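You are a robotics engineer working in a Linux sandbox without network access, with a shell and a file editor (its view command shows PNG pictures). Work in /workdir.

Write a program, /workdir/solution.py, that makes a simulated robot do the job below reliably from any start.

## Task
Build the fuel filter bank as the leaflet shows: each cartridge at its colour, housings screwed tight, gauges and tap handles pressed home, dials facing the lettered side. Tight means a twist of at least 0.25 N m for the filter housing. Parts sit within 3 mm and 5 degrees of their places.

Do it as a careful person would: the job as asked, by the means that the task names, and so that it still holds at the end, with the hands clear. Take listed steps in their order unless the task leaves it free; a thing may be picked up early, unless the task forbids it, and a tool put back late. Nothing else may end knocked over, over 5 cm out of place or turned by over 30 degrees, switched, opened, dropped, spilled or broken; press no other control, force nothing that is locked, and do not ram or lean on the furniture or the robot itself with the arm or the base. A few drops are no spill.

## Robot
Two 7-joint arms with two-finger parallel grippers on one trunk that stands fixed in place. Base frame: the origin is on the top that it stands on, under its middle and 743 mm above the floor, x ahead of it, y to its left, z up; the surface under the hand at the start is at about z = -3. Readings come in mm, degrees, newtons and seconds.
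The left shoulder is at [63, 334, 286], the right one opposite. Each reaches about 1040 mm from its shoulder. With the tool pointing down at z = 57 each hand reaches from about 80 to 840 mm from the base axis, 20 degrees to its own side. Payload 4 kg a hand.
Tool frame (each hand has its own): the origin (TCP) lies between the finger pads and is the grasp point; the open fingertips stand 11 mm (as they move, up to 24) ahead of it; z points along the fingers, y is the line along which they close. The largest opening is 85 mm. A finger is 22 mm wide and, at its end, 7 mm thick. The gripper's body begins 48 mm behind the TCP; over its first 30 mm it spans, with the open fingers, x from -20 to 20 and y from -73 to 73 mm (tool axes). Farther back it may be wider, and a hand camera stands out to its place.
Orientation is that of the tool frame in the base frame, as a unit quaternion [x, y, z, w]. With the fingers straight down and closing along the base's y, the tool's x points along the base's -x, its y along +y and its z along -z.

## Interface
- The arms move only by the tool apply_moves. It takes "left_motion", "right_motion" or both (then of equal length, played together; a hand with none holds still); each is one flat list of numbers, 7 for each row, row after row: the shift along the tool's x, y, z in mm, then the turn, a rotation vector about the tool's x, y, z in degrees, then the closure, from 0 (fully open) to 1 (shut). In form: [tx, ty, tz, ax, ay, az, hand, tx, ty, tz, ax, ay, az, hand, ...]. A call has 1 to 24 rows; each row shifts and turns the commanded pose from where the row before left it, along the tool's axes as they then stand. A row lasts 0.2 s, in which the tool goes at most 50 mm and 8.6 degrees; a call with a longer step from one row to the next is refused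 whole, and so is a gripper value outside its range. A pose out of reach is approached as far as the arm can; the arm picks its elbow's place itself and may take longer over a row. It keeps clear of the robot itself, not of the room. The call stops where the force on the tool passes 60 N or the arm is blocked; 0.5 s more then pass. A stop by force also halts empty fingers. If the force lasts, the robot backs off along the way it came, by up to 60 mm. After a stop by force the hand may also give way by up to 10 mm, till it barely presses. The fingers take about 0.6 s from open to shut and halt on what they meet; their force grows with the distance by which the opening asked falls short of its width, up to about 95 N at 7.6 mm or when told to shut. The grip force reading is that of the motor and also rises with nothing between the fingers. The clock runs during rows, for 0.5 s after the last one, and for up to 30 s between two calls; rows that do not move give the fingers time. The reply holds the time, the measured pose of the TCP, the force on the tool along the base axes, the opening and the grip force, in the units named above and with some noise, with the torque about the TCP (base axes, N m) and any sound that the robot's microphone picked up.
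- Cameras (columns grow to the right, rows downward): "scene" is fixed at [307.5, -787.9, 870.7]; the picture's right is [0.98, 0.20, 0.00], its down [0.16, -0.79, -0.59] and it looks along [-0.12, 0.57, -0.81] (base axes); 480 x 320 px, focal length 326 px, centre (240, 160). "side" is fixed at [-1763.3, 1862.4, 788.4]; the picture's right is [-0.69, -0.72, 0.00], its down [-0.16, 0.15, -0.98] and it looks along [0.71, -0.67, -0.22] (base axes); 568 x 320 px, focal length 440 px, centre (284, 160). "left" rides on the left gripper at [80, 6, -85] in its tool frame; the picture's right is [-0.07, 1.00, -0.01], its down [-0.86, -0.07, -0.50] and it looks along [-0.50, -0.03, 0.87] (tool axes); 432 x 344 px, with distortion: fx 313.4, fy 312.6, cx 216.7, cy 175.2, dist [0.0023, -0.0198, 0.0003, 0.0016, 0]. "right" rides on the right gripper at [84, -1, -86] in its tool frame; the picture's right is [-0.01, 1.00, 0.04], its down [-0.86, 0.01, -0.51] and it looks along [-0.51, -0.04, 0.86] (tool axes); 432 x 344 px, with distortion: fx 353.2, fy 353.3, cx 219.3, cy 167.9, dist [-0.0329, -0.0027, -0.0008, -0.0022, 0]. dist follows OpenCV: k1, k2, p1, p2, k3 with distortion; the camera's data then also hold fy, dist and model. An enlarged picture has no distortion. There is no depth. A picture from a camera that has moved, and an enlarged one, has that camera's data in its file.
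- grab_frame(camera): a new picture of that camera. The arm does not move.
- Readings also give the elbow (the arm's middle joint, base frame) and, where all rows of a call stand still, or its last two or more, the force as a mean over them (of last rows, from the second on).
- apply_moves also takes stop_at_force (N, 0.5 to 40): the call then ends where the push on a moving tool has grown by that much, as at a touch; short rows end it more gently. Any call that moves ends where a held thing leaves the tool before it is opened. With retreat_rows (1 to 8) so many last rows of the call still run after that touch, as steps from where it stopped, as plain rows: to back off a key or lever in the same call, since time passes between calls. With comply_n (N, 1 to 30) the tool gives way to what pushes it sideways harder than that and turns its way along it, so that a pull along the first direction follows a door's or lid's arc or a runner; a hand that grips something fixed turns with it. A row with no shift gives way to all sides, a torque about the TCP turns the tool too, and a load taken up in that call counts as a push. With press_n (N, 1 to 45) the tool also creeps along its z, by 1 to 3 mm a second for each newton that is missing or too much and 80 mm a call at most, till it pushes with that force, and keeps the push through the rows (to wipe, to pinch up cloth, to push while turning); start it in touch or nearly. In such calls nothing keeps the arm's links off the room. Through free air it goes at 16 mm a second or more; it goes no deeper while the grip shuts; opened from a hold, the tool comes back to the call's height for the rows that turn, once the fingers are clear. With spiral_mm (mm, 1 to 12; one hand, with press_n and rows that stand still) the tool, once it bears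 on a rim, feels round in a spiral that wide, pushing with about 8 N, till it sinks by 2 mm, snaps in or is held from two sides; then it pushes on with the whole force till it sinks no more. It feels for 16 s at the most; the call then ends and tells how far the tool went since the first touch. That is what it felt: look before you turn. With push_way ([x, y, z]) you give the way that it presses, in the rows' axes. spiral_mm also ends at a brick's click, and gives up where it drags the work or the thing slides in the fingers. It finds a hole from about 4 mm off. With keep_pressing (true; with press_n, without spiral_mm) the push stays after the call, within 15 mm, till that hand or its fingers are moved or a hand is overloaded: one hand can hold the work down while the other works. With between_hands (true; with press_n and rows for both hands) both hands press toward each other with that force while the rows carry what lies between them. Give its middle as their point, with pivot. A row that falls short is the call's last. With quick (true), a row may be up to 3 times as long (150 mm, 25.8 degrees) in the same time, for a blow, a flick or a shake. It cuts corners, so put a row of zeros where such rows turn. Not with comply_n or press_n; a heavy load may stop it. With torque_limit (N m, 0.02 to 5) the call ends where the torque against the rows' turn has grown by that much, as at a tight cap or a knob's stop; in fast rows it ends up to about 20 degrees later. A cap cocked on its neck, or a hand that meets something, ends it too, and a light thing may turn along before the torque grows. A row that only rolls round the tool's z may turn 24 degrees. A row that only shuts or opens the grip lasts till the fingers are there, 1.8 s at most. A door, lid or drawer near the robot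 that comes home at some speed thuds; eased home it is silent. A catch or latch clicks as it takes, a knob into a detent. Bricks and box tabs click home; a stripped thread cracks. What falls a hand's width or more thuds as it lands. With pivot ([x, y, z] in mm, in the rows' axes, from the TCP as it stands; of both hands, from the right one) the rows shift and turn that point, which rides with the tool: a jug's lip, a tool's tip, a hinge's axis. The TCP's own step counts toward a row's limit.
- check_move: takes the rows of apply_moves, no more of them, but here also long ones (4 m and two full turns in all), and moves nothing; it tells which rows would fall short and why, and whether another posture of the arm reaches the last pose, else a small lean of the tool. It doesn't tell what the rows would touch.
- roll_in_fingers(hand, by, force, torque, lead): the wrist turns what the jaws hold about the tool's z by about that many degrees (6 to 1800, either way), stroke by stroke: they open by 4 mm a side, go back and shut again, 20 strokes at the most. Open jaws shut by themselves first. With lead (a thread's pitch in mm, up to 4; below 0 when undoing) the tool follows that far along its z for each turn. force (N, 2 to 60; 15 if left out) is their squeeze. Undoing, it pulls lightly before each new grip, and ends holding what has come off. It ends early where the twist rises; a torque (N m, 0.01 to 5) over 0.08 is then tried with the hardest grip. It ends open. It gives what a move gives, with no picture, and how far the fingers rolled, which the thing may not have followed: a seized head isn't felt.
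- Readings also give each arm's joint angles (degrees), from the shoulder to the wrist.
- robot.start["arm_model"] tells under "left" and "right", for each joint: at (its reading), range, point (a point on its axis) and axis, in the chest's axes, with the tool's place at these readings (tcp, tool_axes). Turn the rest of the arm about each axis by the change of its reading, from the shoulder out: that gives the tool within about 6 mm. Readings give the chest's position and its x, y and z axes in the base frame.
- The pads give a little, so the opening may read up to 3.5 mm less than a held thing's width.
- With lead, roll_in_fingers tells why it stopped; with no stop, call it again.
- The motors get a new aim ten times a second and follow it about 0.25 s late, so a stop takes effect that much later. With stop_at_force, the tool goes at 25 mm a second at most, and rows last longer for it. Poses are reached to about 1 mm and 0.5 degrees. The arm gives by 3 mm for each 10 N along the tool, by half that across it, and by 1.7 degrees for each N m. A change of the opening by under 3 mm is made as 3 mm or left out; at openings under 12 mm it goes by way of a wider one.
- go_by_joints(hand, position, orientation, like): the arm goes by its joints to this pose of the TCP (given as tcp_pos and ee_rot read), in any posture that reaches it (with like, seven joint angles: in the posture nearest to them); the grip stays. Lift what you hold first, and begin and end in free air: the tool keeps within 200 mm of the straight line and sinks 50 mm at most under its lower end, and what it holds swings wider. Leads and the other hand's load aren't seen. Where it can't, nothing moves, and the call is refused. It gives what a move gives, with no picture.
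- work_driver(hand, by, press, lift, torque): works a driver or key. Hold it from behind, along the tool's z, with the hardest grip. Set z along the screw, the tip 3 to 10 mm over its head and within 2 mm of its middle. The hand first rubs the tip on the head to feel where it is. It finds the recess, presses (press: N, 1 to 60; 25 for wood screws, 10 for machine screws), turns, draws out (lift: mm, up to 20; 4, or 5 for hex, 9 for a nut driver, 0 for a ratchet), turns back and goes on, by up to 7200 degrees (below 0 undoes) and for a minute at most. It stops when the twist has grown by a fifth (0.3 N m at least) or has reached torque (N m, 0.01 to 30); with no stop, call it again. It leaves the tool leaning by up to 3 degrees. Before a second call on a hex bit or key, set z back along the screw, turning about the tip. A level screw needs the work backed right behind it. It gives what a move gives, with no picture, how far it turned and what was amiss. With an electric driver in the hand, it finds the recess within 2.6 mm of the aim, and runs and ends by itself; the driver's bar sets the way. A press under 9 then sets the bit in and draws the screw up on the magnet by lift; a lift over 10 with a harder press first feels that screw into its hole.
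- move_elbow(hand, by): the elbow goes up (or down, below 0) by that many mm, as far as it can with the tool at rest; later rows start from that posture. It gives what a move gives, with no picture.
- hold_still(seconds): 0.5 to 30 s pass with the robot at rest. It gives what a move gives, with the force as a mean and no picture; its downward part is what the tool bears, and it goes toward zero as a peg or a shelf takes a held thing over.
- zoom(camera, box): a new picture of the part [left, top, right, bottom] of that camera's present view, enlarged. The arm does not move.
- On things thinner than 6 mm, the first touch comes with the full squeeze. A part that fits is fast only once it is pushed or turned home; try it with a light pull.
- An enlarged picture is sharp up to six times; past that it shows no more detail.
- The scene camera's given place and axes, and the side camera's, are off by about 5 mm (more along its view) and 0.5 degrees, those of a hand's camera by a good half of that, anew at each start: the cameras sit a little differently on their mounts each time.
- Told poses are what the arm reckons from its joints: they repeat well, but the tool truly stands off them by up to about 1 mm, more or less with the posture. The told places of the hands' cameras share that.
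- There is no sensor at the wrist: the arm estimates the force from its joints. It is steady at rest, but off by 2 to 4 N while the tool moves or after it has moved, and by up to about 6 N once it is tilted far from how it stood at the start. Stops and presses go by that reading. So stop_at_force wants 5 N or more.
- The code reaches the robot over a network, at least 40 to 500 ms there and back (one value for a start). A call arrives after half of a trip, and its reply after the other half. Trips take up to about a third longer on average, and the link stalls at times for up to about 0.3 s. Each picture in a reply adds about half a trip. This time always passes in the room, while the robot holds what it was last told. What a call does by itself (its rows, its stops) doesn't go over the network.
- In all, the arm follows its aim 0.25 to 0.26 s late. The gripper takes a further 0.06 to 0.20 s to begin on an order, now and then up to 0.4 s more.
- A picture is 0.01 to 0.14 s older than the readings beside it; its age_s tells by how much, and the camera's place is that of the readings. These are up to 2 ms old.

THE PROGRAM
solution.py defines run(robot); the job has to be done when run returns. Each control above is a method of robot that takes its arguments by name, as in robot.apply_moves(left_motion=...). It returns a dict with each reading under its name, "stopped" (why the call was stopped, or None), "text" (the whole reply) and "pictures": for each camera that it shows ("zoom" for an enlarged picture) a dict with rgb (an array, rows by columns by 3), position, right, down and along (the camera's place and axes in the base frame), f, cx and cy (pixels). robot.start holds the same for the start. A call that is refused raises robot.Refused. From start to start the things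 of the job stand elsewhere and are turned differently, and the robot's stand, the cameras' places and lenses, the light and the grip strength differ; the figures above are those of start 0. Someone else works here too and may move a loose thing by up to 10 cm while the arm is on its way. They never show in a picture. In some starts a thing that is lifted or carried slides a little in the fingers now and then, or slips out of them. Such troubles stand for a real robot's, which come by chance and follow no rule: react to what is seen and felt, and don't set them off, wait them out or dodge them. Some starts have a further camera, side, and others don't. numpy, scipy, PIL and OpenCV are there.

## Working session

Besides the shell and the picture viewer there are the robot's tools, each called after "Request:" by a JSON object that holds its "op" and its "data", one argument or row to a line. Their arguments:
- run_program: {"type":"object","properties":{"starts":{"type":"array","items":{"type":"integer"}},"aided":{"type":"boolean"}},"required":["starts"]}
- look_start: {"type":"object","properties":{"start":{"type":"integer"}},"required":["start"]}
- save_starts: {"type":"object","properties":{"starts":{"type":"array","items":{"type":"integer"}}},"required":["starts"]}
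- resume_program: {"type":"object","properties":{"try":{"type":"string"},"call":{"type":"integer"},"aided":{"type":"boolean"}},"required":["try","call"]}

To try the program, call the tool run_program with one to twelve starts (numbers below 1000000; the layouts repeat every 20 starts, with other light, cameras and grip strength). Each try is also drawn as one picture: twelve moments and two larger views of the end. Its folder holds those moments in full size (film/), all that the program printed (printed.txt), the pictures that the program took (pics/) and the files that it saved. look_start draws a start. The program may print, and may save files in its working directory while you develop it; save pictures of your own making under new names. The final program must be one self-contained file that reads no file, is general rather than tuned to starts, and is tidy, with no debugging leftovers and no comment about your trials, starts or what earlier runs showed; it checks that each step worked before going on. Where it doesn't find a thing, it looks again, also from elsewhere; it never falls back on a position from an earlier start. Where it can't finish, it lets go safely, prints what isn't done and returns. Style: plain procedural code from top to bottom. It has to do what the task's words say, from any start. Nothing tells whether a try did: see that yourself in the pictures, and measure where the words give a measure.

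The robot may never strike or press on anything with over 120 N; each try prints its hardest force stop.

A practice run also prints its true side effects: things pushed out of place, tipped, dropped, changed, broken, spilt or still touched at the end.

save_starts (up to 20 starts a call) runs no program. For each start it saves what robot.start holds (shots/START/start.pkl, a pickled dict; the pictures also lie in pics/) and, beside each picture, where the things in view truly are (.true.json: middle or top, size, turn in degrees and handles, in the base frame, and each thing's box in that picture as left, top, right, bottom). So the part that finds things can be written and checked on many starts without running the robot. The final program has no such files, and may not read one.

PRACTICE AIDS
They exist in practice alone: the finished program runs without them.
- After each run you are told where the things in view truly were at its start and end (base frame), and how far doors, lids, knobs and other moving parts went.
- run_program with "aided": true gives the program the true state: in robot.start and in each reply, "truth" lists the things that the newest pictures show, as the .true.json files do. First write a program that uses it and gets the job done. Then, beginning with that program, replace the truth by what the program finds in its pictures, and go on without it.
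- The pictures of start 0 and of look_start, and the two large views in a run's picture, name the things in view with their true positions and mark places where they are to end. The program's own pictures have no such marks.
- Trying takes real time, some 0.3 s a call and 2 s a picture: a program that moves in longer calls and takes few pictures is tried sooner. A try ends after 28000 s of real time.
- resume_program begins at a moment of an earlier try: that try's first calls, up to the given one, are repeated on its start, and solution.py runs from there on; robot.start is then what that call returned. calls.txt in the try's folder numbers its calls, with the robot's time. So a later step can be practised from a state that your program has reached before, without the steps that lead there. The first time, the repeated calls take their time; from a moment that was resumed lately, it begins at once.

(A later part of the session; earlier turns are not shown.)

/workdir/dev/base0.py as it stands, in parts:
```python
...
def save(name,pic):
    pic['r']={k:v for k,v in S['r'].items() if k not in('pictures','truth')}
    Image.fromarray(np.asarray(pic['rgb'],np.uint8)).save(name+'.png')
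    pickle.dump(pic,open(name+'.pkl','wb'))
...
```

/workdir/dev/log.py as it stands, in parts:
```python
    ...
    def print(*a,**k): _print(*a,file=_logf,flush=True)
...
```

Request:
{"op": "run_program", "data": {
  "starts": [216,217,218,219,200,201,202,208]
}}

```text
start 216: the program ran to its end; ended at 2323 s after 1091 calls; force stops 0; side effects: none; picture: runs/050_start216/film.png
truly, at the start (base frame, mm): seal ring middle [196.0, -299.0, 11.0], turned 82.0 degrees; core tube middle [372.0, -313.0, 35.0], turned -30.0 degrees; coarse cartridge middle [250.0, 362.0, 25.0], turned -51.0 degrees; end plug middle [180.0, -65.0, 5.0], turned 49.0 degrees; seal ring middle [197.0, -368.0, 11.0], turned 84.0 degrees; core tube middle [384.0, -369.0, 35.0], turned 106.0 degrees; medium cartridge middle [384.0, 303.0, 25.0], turned -89.0 degrees; end plug middle [221.0, -157.0, 5.0], turned -110.0 degrees; seal ring middle [197.0, -446.0, 11.0], turned 102.0 degrees; core tube middle [379.0, -421.0, 35.0], turned 18.0 degrees; fine cartridge middle [210.0, 141.0, 25.0], turned 48.0 degrees; end plug middle [428.0, -172.0, 5.0], turned -89.0 degrees; filter housing middle [459.0, 464.0, 16.0], turned -34.0 degrees; filter housing middle [500.0, 238.0, 16.0], turned 70.0 degrees; filter housing middle [376.0, 241.0, 16.0], turned 157.0 degrees; pressure gauge middle [345.0, -384.0, 11.0], turned -171.0 degrees
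truly, at the end (base frame, mm): core tube middle [288.0, 63.0, 75.0], turned 69.0 degrees; coarse cartridge middle [288.0, 63.0, 75.0], turned -8.0 degrees; end plug middle [287.0, -15.0, 111.0], turned -13.0 degrees; core tube middle [287.0, -15.0, 75.0], turned -149.0 degrees; medium cartridge middle [287.0, -15.0, 75.0], turned -101.0 degrees; end plug middle [285.0, -95.0, 111.0], turned -111.0 degrees; seal ring middle [286.0, -95.0, 28.0], turned 174.0 degrees; core tube middle [285.0, -95.0, 75.0], turned 148.0 degrees; fine cartridge middle [285.0, -95.0, 75.0], turned 81.0 degrees; end plug middle [288.0, 64.0, 111.0], turned -2.0 degrees; filter housing middle [288.0, 63.0, 81.0], turned 172.0 degrees; filter housing middle [287.0, -16.0, 81.0], turned 166.0 degrees; filter housing middle [285.0, -95.0, 81.0], turned 174.0 degrees; pressure gauge middle [309.0, -154.0, 61.0], turned -91.0 degrees; red tap handle middle [264.0, 123.0, 51.0], turned 89.0 degrees; pressure gauge middle [315.0, 122.0, 61.0], turned -92.0 degrees
The filter bank is built.

start 217: the program ran to its end; ended at 2776 s after 1343 calls; force stops 0; side effects: none; picture: runs/050_start217/film.png
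truly, at the start (base frame, mm): seal ring middle [240.0, -340.0, 12.0], turned 79.0 degrees; core tube middle [395.0, -351.0, 36.0], turned -138.0 degrees; coarse cartridge middle [352.0, 367.0, 26.0], turned -146.0 degrees; end plug middle [205.0, -577.0, 6.0], turned 125.0 degrees; seal ring middle [233.0, -413.0, 12.0], turned -102.0 degrees; core tube middle [418.0, -389.0, 36.0], turned -70.0 degrees; medium cartridge middle [441.0, 222.0, 26.0], turned 124.0 degrees; end plug middle [321.0, -396.0, 16.0], turned 11.0 degrees; seal ring middle [232.0, -486.0, 12.0], turned 90.0 degrees; core tube middle [434.0, -476.0, 36.0], turned -173.0 degrees; fine cartridge middle [301.0, 111.0, 26.0], turned -135.0 degrees; end plug middle [142.0, -431.0, 6.0], turned 76.0 degrees; filter housing middle [469.0, 347.0, 17.0], turned 6.0 degrees; filter housing middle [573.0, 229.0, 17.0], turned -173.0 degrees; filter housing middle [443.0, 57.0, 17.0], turned 10.0 degrees; pressure gauge middle [455.0, -421.0, 8.0], turned 101.0 degrees
truly, at the end (base frame, mm): seal ring middle [287.0, -15.0, 29.0], turned 107.0 degrees; core tube middle [278.0, -174.0, 77.0], turned 52.0 degrees; coarse cartridge middle [287.0, -14.0, 77.0], turned 87.0 degrees; end plug middle [282.0, -93.0, 112.0], turned -11.0 degrees; seal ring middle [283.0, -94.0, 29.0], turned 21.0 degrees; core tube middle [286.0, -15.0, 77.0], turned -21.0 degrees; medium cartridge middle [283.0, -94.0, 77.0], turned 137.0 degrees; end plug middle [287.0, -14.0, 112.0], turned 156.0 degrees; seal ring middle [278.0, -173.0, 29.0], turned 170.0 degrees; core tube middle [282.0, -94.0, 77.0], turned -112.0 degrees; fine cartridge middle [278.0, -174.0, 77.0], turned -90.0 degrees; end plug middle [278.0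, -173.0, 112.0], turned 95.0 degrees; filter housing middle [282.0, -94.0, 83.0], turned -15.0 degrees; filter housing middle [278.0, -173.0, 83.0], turned 116.0 degrees; filter housing middle [286.0, -14.0, 83.0], turned -8.0 degrees; pressure gauge middle [300.0, -234.0, 63.0], turned -94.0 degrees
Setback with a tube: the right arm was stopped (stopped (right hand): the held thing left the tool; the commanded pose is now the measured one).
Setback with a tube: a part lies otherwise than it seemed.
The filter bank is built.

start 218: the program ran to its end; ended at 2314 s after 1101 calls; force stops 0; side effects: none; picture: runs/050_start218/film.png
truly, at the start (base frame, mm): seal ring middle [179.0, -500.0, 10.0], turned -47.0 degrees; core tube middle [329.0, -401.0, 34.0], turned -153.0 degrees; coarse cartridge middle [144.0, 34.0, 25.0], turned 70.0 degrees; end plug middle [168.0, -306.0, 4.0], turned -126.0 degrees; seal ring middle [226.0, -552.0, 10.0], turned -46.0 degrees; core tube middle [342.0, -436.0, 34.0], turned -33.0 degrees; medium cartridge middle [351.0, 156.0, 25.0], turned -163.0 degrees; end plug middle [362.0, -186.0, 4.0], turned -38.0 degrees; seal ring middle [268.0, -608.0, 10.0], turned -52.0 degrees; core tube middle [383.0, -496.0, 34.0], turned -63.0 degrees; fine cartridge middle [323.0, 296.0, 25.0], turned 28.0 degrees; end plug middle [211.0, -216.0, 4.0], turned 115.0 degrees; filter housing middle [450.0, 211.0, 16.0], turned -63.0 degrees; filter housing middle [147.0, 140.0, 42.0], turned -99.0 degrees; filter housing middle [390.0, 37.0, 16.0], turned 32.0 degrees; pressure gauge middle [449.0, -434.0, 1.0], turned 173.0 degrees
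truly, at the end (base frame, mm): seal ring middle [294.0, -166.0, 27.0], turned -10.0 degrees; core tube middle [280.0, -12.0, 74.0], turned -39.0 degrees; coarse cartridge middle [279.0, -12.0, 74.0], turned 99.0 degrees; end plug middle [294.0, -167.0, 108.0], turned -95.0 degrees; seal ring middle [280.0, -12.0, 27.0], turned 76.0 degrees; core tube middle [287.0, -89.0, 74.0], turned 98.0 degrees; medium cartridge middle [287.0, -89.0, 74.0], turned -112.0 degrees; end plug middle [280.0, -11.0, 108.0], turned -41.0 degrees; seal ring middle [287.0, -89.0, 27.0], turned 34.0 degrees; core tube middle [293.0, -166.0, 74.0], turned 79.0 degrees; fine cartridge middle [293.0, -166.0, 74.0], turned 3.0 degrees; end plug middle [287.0, -90.0, 108.0], turned 155.0 degrees; filter housing middle [293.0, -166.0, 79.0], turned -107.0 degrees; filter housing middle [280.0, -12.0, 79.0], turned -112.0 degrees; filter housing middle [286.0, -89.0, 79.0], turned -109.0 degrees; pressure gauge middle [299.0, 48.0, 60.0], turned -85.0 degrees
The filter bank is built.

start 219: the program ran to its end; ended at 2670 s after 1317 calls; force stops 0; side effects: none; picture: runs/050_start219/film.png
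truly, at the start (base frame, mm): seal ring middle [237.0, 116.0, 14.0], turned 84.0 degrees; core tube middle [399.0, 140.0, 38.0], turned 41.0 degrees; coarse cartridge middle [228.0, 649.0, 28.0], turned -93.0 degrees; end plug middle [340.0, 333.0, 7.0], turned 125.0 degrees; seal ring middle [238.0, 50.0, 14.0], turned -82.0 degrees; core tube middle [404.0, 47.0, 38.0], turned -143.0 degrees; medium cartridge middle [260.0, 792.0, 28.0], turned -146.0 degrees; end plug middle [144.0, 182.0, 7.0], turned -170.0 degrees; seal ring middle [247.0, -23.0, 14.0], turned 92.0 degrees; core tube middle [442.0, 4.0, 38.0], turned 3.0 degrees; fine cartridge middle [111.0, 575.0, 28.0], turned -73.0 degrees; filter housing middle [457.0, 769.0, 19.0], turned 23.0 degrees; filter housing middle [339.0, 666.0, 19.0], turned -12.0 degrees; filter housing middle [376.0, 523.0, 19.0], turned -114.0 degrees; pressure gauge middle [323.0, 17.0, 14.0], turned -16.0 degrees; red tap handle middle [60.0, 650.0, 2.0], turned -48.0 degrees
truly, at the end (base frame, mm): seal ring middle [253.0, 277.0, 31.0], turned 51.0 degrees; core tube middle [243.0, 436.0, 79.0], turned -115.0 degrees; coarse cartridge middle [244.0, 437.0, 79.0], turned -79.0 degrees; end plug middle [244.0, 437.0, 114.0], turned 135.0 degrees; seal ring middle [249.0, 357.0, 31.0], turned -52.0 degrees; core tube middle [248.0, 357.0, 79.0], turned -139.0 degrees; medium cartridge middle [248.0, 357.0, 79.0], turned -149.0 degrees; end plug middle [253.0, 277.0, 115.0], turned 144.0 degrees; seal ring middle [243.0, 435.0, 31.0], turned -176.0 degrees; core tube middle [253.0, 277.0, 79.0], turned 63.0 degrees; fine cartridge middle [253.0, 277.0, 79.0], turned -68.0 degrees; end plug middle [248.0, 357.0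, 114.0], turned -138.0 degrees; filter housing middle [243.0, 436.0, 85.0], turned 100.0 degrees; filter housing middle [248.0, 357.0, 85.0], turned -129.0 degrees; filter housing middle [253.0, 277.0, 85.0], turned 107.0 degrees; pressure gauge middle [282.0, 219.0, 64.0], turned -86.0 degrees
The filter bank is built.

start 200: the program ran to its end; ended at 2458 s after 1101 calls; force stops 0; side effects: none; picture: runs/050_start200/film.png
truly, at the start (base frame, mm): seal ring middle [206.0, -330.0, 16.0], turned 70.0 degrees; core tube middle [360.0, -327.0, 39.0], turned -168.0 degrees; coarse cartridge middle [389.0, 304.0, 30.0], turned 51.0 degrees; end plug middle [220.0, -141.0, 10.0], turned -14.0 degrees; seal ring middle [207.0, -399.0, 16.0], turned 102.0 degrees; core tube middle [394.0, -404.0, 39.0], turned 104.0 degrees; medium cartridge middle [301.0, 187.0, 30.0], turned -146.0 degrees; end plug middle [475.0, -514.0, 10.0], turned 169.0 degrees; seal ring middle [202.0, -475.0, 16.0], turned 94.0 degrees; core tube middle [371.0, -479.0, 39.0], turned -7.0 degrees; fine cartridge middle [429.0, 238.0, 30.0], turned 20.0 degrees; end plug middle [360.0, -161.0, 10.0], turned -41.0 degrees; filter housing middle [308.0, 428.0, 47.0], turned -115.0 degrees; filter housing middle [556.0, 261.0, 21.0], turned 138.0 degrees; filter housing middle [410.0, 153.0, 21.0], turned -70.0 degrees; pressure gauge middle [305.0, -328.0, 16.0], turned 2.0 degrees
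truly, at the end (base frame, mm): core tube middle [265.0, 34.0, 78.0], turned -89.0 degrees; coarse cartridge middle [265.0, 34.0, 78.0], turned 37.0 degrees; end plug middle [279.0, -117.0, 112.0], turned -8.0 degrees; medium cartridge middle [272.0, -41.0, 78.0], turned -100.0 degrees; seal ring middle [279.0, -118.0, 33.0], turned 167.0 degrees; core tube middle [279.0, -117.0, 78.0], turned 136.0 degrees; fine cartridge middle [279.0, -117.0, 78.0], turned -42.0 degrees; end plug middle [266.0, 35.0, 112.0], turned -6.0 degrees; filter housing middle [265.0, 34.0, 84.0], turned 99.0 degrees; filter housing middle [279.0, -118.0, 84.0], turned 143.0 degrees; filter housing middle [272.0, -42.0, 84.0], turned 145.0 degrees; pressure gauge middle [308.0, -172.0, 65.0], turned -84.0 degrees; red tap handle middle [236.0, 89.0, 55.0], turned -85.0 degrees; pressure gauge middle [284.0, 93.0, 65.0], turned -85.0 degrees; green tap handle middle [260.0, -176.0, 55.0], turned 95.0 degrees; filter parts board middle [285.0, -399.0, 10.0], turned -89.0 degrees
Setback with a ring: the left arm was stopped (stopped (left hand): the held thing left the tool; the commanded pose is now the measured one).
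Setback with a ring: the left hand missed the ring.
Setback with a ring: the left hand missed the ring.
Setback with a ring: a part lies otherwise than it seemed.
The filter bank is built.

start 201: the program ran to its end; ended at 2149 s after 1084 calls; force stops 0; side effects: none; picture: runs/050_start201/film.png
truly, at the start (base frame, mm): seal ring middle [242.0, -398.0, 13.0], turned 76.0 degrees; core tube middle [443.0, -434.0, 37.0], turned 154.0 degrees; coarse cartridge middle [329.0, 93.0, 28.0], turned 85.0 degrees; end plug middle [334.0, -298.0, 7.0], turned 51.0 degrees; seal ring middle [230.0, -468.0, 13.0], turned 68.0 degrees; core tube middle [414.0, -506.0, 37.0], turned -110.0 degrees; medium cartridge middle [441.0, 55.0, 28.0], turned -146.0 degrees; end plug middle [429.0, -295.0, 7.0], turned 63.0 degrees; seal ring middle [221.0, -542.0, 13.0], turned 91.0 degrees; core tube middle [378.0, -584.0, 37.0], turned -15.0 degrees; fine cartridge middle [304.0, 251.0, 28.0], turned 145.0 degrees; end plug middle [160.0, -310.0, 7.0], turned -164.0 degrees; filter housing middle [433.0, 386.0, 18.0], turned 169.0 degrees; filter housing middle [513.0, 198.0, 18.0], turned -37.0 degrees; filter housing middle [440.0, -44.0, 18.0], turned 85.0 degrees; pressure gauge middle [457.0, -480.0, 9.0], turned -15.0 degrees
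truly, at the end (base frame, mm): seal ring middle [296.0, -37.0, 31.0], turned -177.0 degrees; core tube middle [297.0, -37.0, 78.0], turned 158.0 degrees; coarse cartridge middle [297.0, -37.0, 78.0], turned 119.0 degrees; end plug middle [297.0, -37.0, 114.0], turned 103.0 degrees; seal ring middle [288.0, -117.0, 31.0], turned 133.0 degrees; core tube middle [288.0, -116.0, 78.0], turned -94.0 degrees; medium cartridge middle [289.0, -117.0, 78.0], turned -84.0 degrees; end plug middle [289.0, -116.0, 114.0], turned 161.0 degrees; seal ring middle [280.0, -196.0, 30.0], turned -176.0 degrees; core tube middle [280.0, -196.0, 78.0], turned 13.0 degrees; fine cartridge middle [280.0, -196.0, 78.0], turned 46.0 degrees; end plug middle [280.0, -197.0, 114.0], turned -175.0 degrees; filter housing middle [280.0, -196.0, 84.0], turned 81.0 degrees; filter housing middle [297.0, -37.0, 84.0], turned 83.0 degrees; filter housing middle [288.0, -117.0, 84.0], turned -93.0 degrees; pressure gauge middle [299.0, -258.0, 64.0], turned -96.0 degrees
The filter bank is built.

start 202: the program ran to its end; ended at 2338 s after 1061 calls; force stops 0; side effects: none; picture: runs/050_start202/film.png
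truly, at the start (base frame, mm): seal ring middle [320.0, -525.0, 13.0], turned 121.0 degrees; core tube middle [526.0, -464.0, 40.0], turned -120.0 degrees; coarse cartridge middle [278.0, 127.0, 29.0], turned -11.0 degrees; end plug middle [569.0, -506.0, 6.0], turned 107.0 degrees; seal ring middle [330.0, -599.0, 13.0], turned -83.0 degrees; core tube middle [517.0, -544.0, 40.0], turned 97.0 degrees; medium cartridge middle [333.0, 196.0, 29.0], turned -174.0 degrees; end plug middle [212.0, -385.0, 6.0], turned 48.0 degrees; seal ring middle [353.0, -681.0, 13.0], turned -73.0 degrees; core tube middle [525.0, -641.0, 40.0], turned 155.0 degrees; fine cartridge middle [236.0, 54.0, 29.0], turned -56.0 degrees; end plug middle [349.0, -399.0, 13.0], turned 112.0 degrees; filter housing middle [233.0, 312.0, 19.0], turned 2.0 degrees; filter housing middle [397.0, 132.0, 49.0], turned -87.0 degrees; filter housing middle [404.0, 16.0, 19.0], turned -42.0 degrees; pressure gauge middle [455.0, -417.0, 3.0], turned -48.0 degrees
truly, at the end (base frame, mm): seal ring middle [284.0, -121.0, 33.0], turned -158.0 degrees; core tube middle [285.0, -121.0, 85.0], turned 6.0 degrees; coarse cartridge middle [285.0, -121.0, 85.0], turned -72.0 degrees; end plug middle [285.0, -121.0, 124.0], turned -126.0 degrees; seal ring middle [294.0, -209.0, 32.0], turned -39.0 degrees; core tube middle [304.0, -296.0, 85.0], turned -142.0 degrees; medium cartridge middle [294.0, -209.0, 85.0], turned 100.0 degrees; end plug middle [294.0, -209.0, 124.0], turned 110.0 degrees; seal ring middle [303.0, -295.0, 33.0], turned 41.0 degrees; core tube middle [294.0, -209.0, 85.0], turned -142.0 degrees; fine cartridge middle [304.0, -296.0, 85.0], turned -179.0 degrees; end plug middle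 [305.0, -296.0, 124.0], turned -150.0 degrees; filter housing middle [304.0, -296.0, 91.0], turned -156.0 degrees; filter housing middle [285.0, -121.0, 91.0], turned -103.0 degrees; filter housing middle [294.0, -209.0, 91.0], turned -57.0 degrees; pressure gauge middle [338.0, -358.0, 69.0], turned -84.0 degrees
Setback with a housing: the left arm was stopped (stopped in row 6 (left hand): the held thing left the tool; the commanded pose is now the measured one).
The filter bank is built.

start 208: the program ran to its end; ended at 2310 s after 1072 calls; force stops 0; side effects: none; picture: runs/050_start208/film.png
truly, at the start (base frame, mm): seal ring middle [178.0, -240.0, 15.0], turned -74.0 degrees; core tube middle [344.0, -198.0, 40.0], turned -48.0 degrees; coarse cartridge middle [154.0, 498.0, 30.0], turned -96.0 degrees; end plug middle [459.0, -442.0, 9.0], turned -36.0 degrees; seal ring middle [200.0, -307.0, 15.0], turned -60.0 degrees; core tube middle [361.0, -259.0, 40.0], turned -143.0 degrees; medium cartridge middle [353.0, 345.0, 30.0], turned 176.0 degrees; end plug middle [283.0, -418.0, 9.0], turned 42.0 degrees; seal ring middle [223.0, -384.0, 15.0], turned -78.0 degrees; core tube middle [403.0, -330.0, 40.0], turned -4.0 degrees; fine cartridge middle [411.0, 218.0, 30.0], turned 94.0 degrees; end plug middle [446.0, -39.0, 9.0], turned -114.0 degrees; filter housing middle [467.0, 454.0, 48.0], turned -82.0 degrees; filter housing middle [488.0, 259.0, 20.0], turned 87.0 degrees; filter housing middle [394.0, 104.0, 20.0], turned 83.0 degrees; pressure gauge middle [513.0, -307.0, 5.0], turned 22.0 degrees
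truly, at the end (base frame, mm): seal ring middle [295.0, -15.0, 33.0], turned -20.0 degrees; core tube middle [300.0, 66.0, 82.0], turned 30.0 degrees; coarse cartridge middle [306.0, 148.0, 82.0], turned -120.0 degrees; end plug middle [300.0, 66.0, 118.0], turned -33.0 degrees; seal ring middle [301.0, 65.0, 33.0], turned 43.0 degrees; medium cartridge middle [300.0, 66.0, 82.0], turned -175.0 degrees; end plug middle [296.0, -15.0, 118.0], turned 98.0 degrees; fine cartridge middle [295.0, -15.0, 82.0], turned -2.0 degrees; end plug middle [306.0, 147.0, 118.0], turned -45.0 degrees; filter housing middle [305.0, 148.0, 88.0], turned 47.0 degrees; filter housing middle [300.0, 66.0, 88.0], turned 43.0 degrees; filter housing middle [295.0, -16.0, 88.0], turned 22.0 degrees; pressure gauge middle [335.0, 207.0, 67.0], turned -94.0 degrees; red tap handle middle [283.0, 210.0, 57.0], turned -94.0 degrees; pressure gauge middle [317.0, -78.0, 67.0], turned -93.0 degrees; green tap handle middle [265.0, -75.0, 57.0], turned 86.0 degrees
The filter bank is built.
```

```bash
cd /workdir && ls runs/050_start216 runs/050_start216/film && python3 -c "
from PIL import Image
print(Image.open('runs/050_start216/film.png').size)"; cat dev/mont.py; df -h /workdir | tail -1
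```

```text
runs/050_start216:
calls.txt
film
film.png
pics
printed.txt
solution.py

runs/050_start216/film:
00_0s.png
01_55s.png
02_149s.png
03_264s.png
04_381s.png
05_533s.png
06_816s.png
07_1126s.png
08_1507s.png
09_1760s.png
10_2069s.png
11_2323s.png
(1280, 1000)
import sys
from PIL import Image, ImageDraw
# mont.py out cols scale rot files...
out,cols,sc,rot=sys.argv[1],int(sys.argv[2]),float(sys.argv[3]),int(sys.argv[4])
fs=sys.argv[5:]
ims=[Image.open(f).convert('RGB').rotate(rot,expand=True) for f in fs]
ims=[i.resize((int(i.width*sc),int(i.height*sc)),Image.LANCZOS) for i in ims]
w=max(i.width for i in ims);h=max(i.height for i in ims)
W=Image.new('RGB',(w*cols,h*((len(ims)+cols-1)//cols)))
for k,i in enumerate(ims):
    ImageDraw.Draw(i).text((2,2),fs[k].split('/')[-1][:-4],fill=(255,255,0))
    W.paste(i,((k%cols)*w,(k//cols)*h))
W.save(out)
/dev/vda        252G   14G   68G  17% /
```

View /workdir/runs/050_start200/film.png

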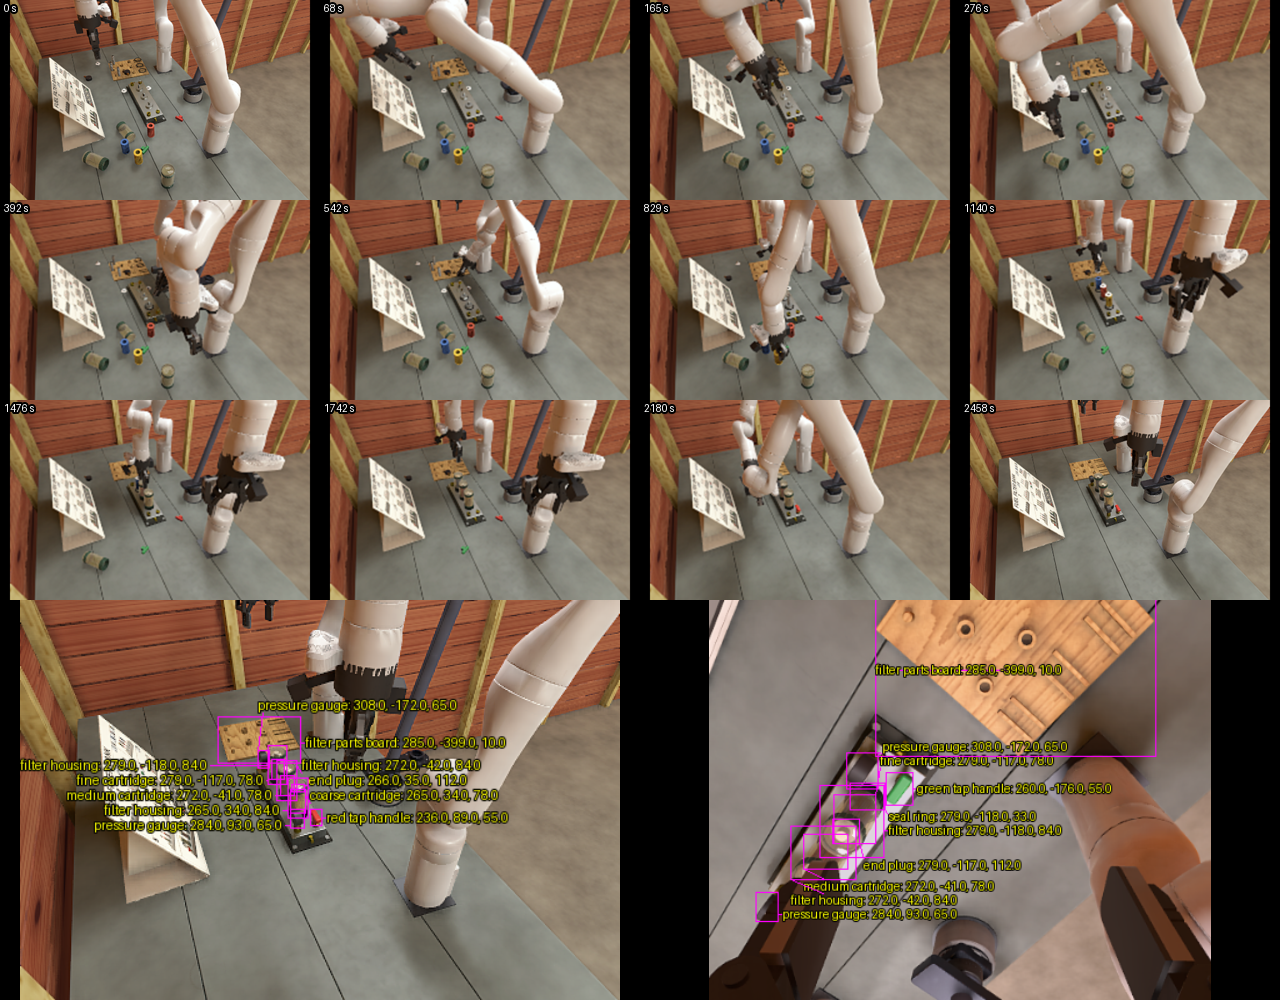

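```bash
cd /workdir && cat > dev/ends.py <<'EOF'
import sys
from PIL import Image, ImageDraw
out=sys.argv[1]; runs=sys.argv[2:]
W=Image.new('RGB',(1280,400*len(runs)))
for k,r in enumerate(runs):
    i=Image.open(f'runs/{r}/film.png').convert('RGB').crop((0,600,1280,1000))
    ImageDraw.Draw(i).text((625,2),r,fill=(255,255,255))
    W.paste(i,(0,400*k))
W.save(out)
EOF
python3 dev/ends.py /tmp/e1.png 050_start217 050_start218 050_start219; python3 dev/ends.py /tmp/e2.png 050_start216 050_start201 050_start202; ls runs/050_start217/pics | tail -12
```

```text
954_zoom.json
954_zoom.png
961_zoom.json
961_zoom.png
965_zoom.json
965_zoom.png
974_zoom.json
974_zoom.png
980_zoom.json
980_zoom.png
998_zoom.json
998_zoom.png
```

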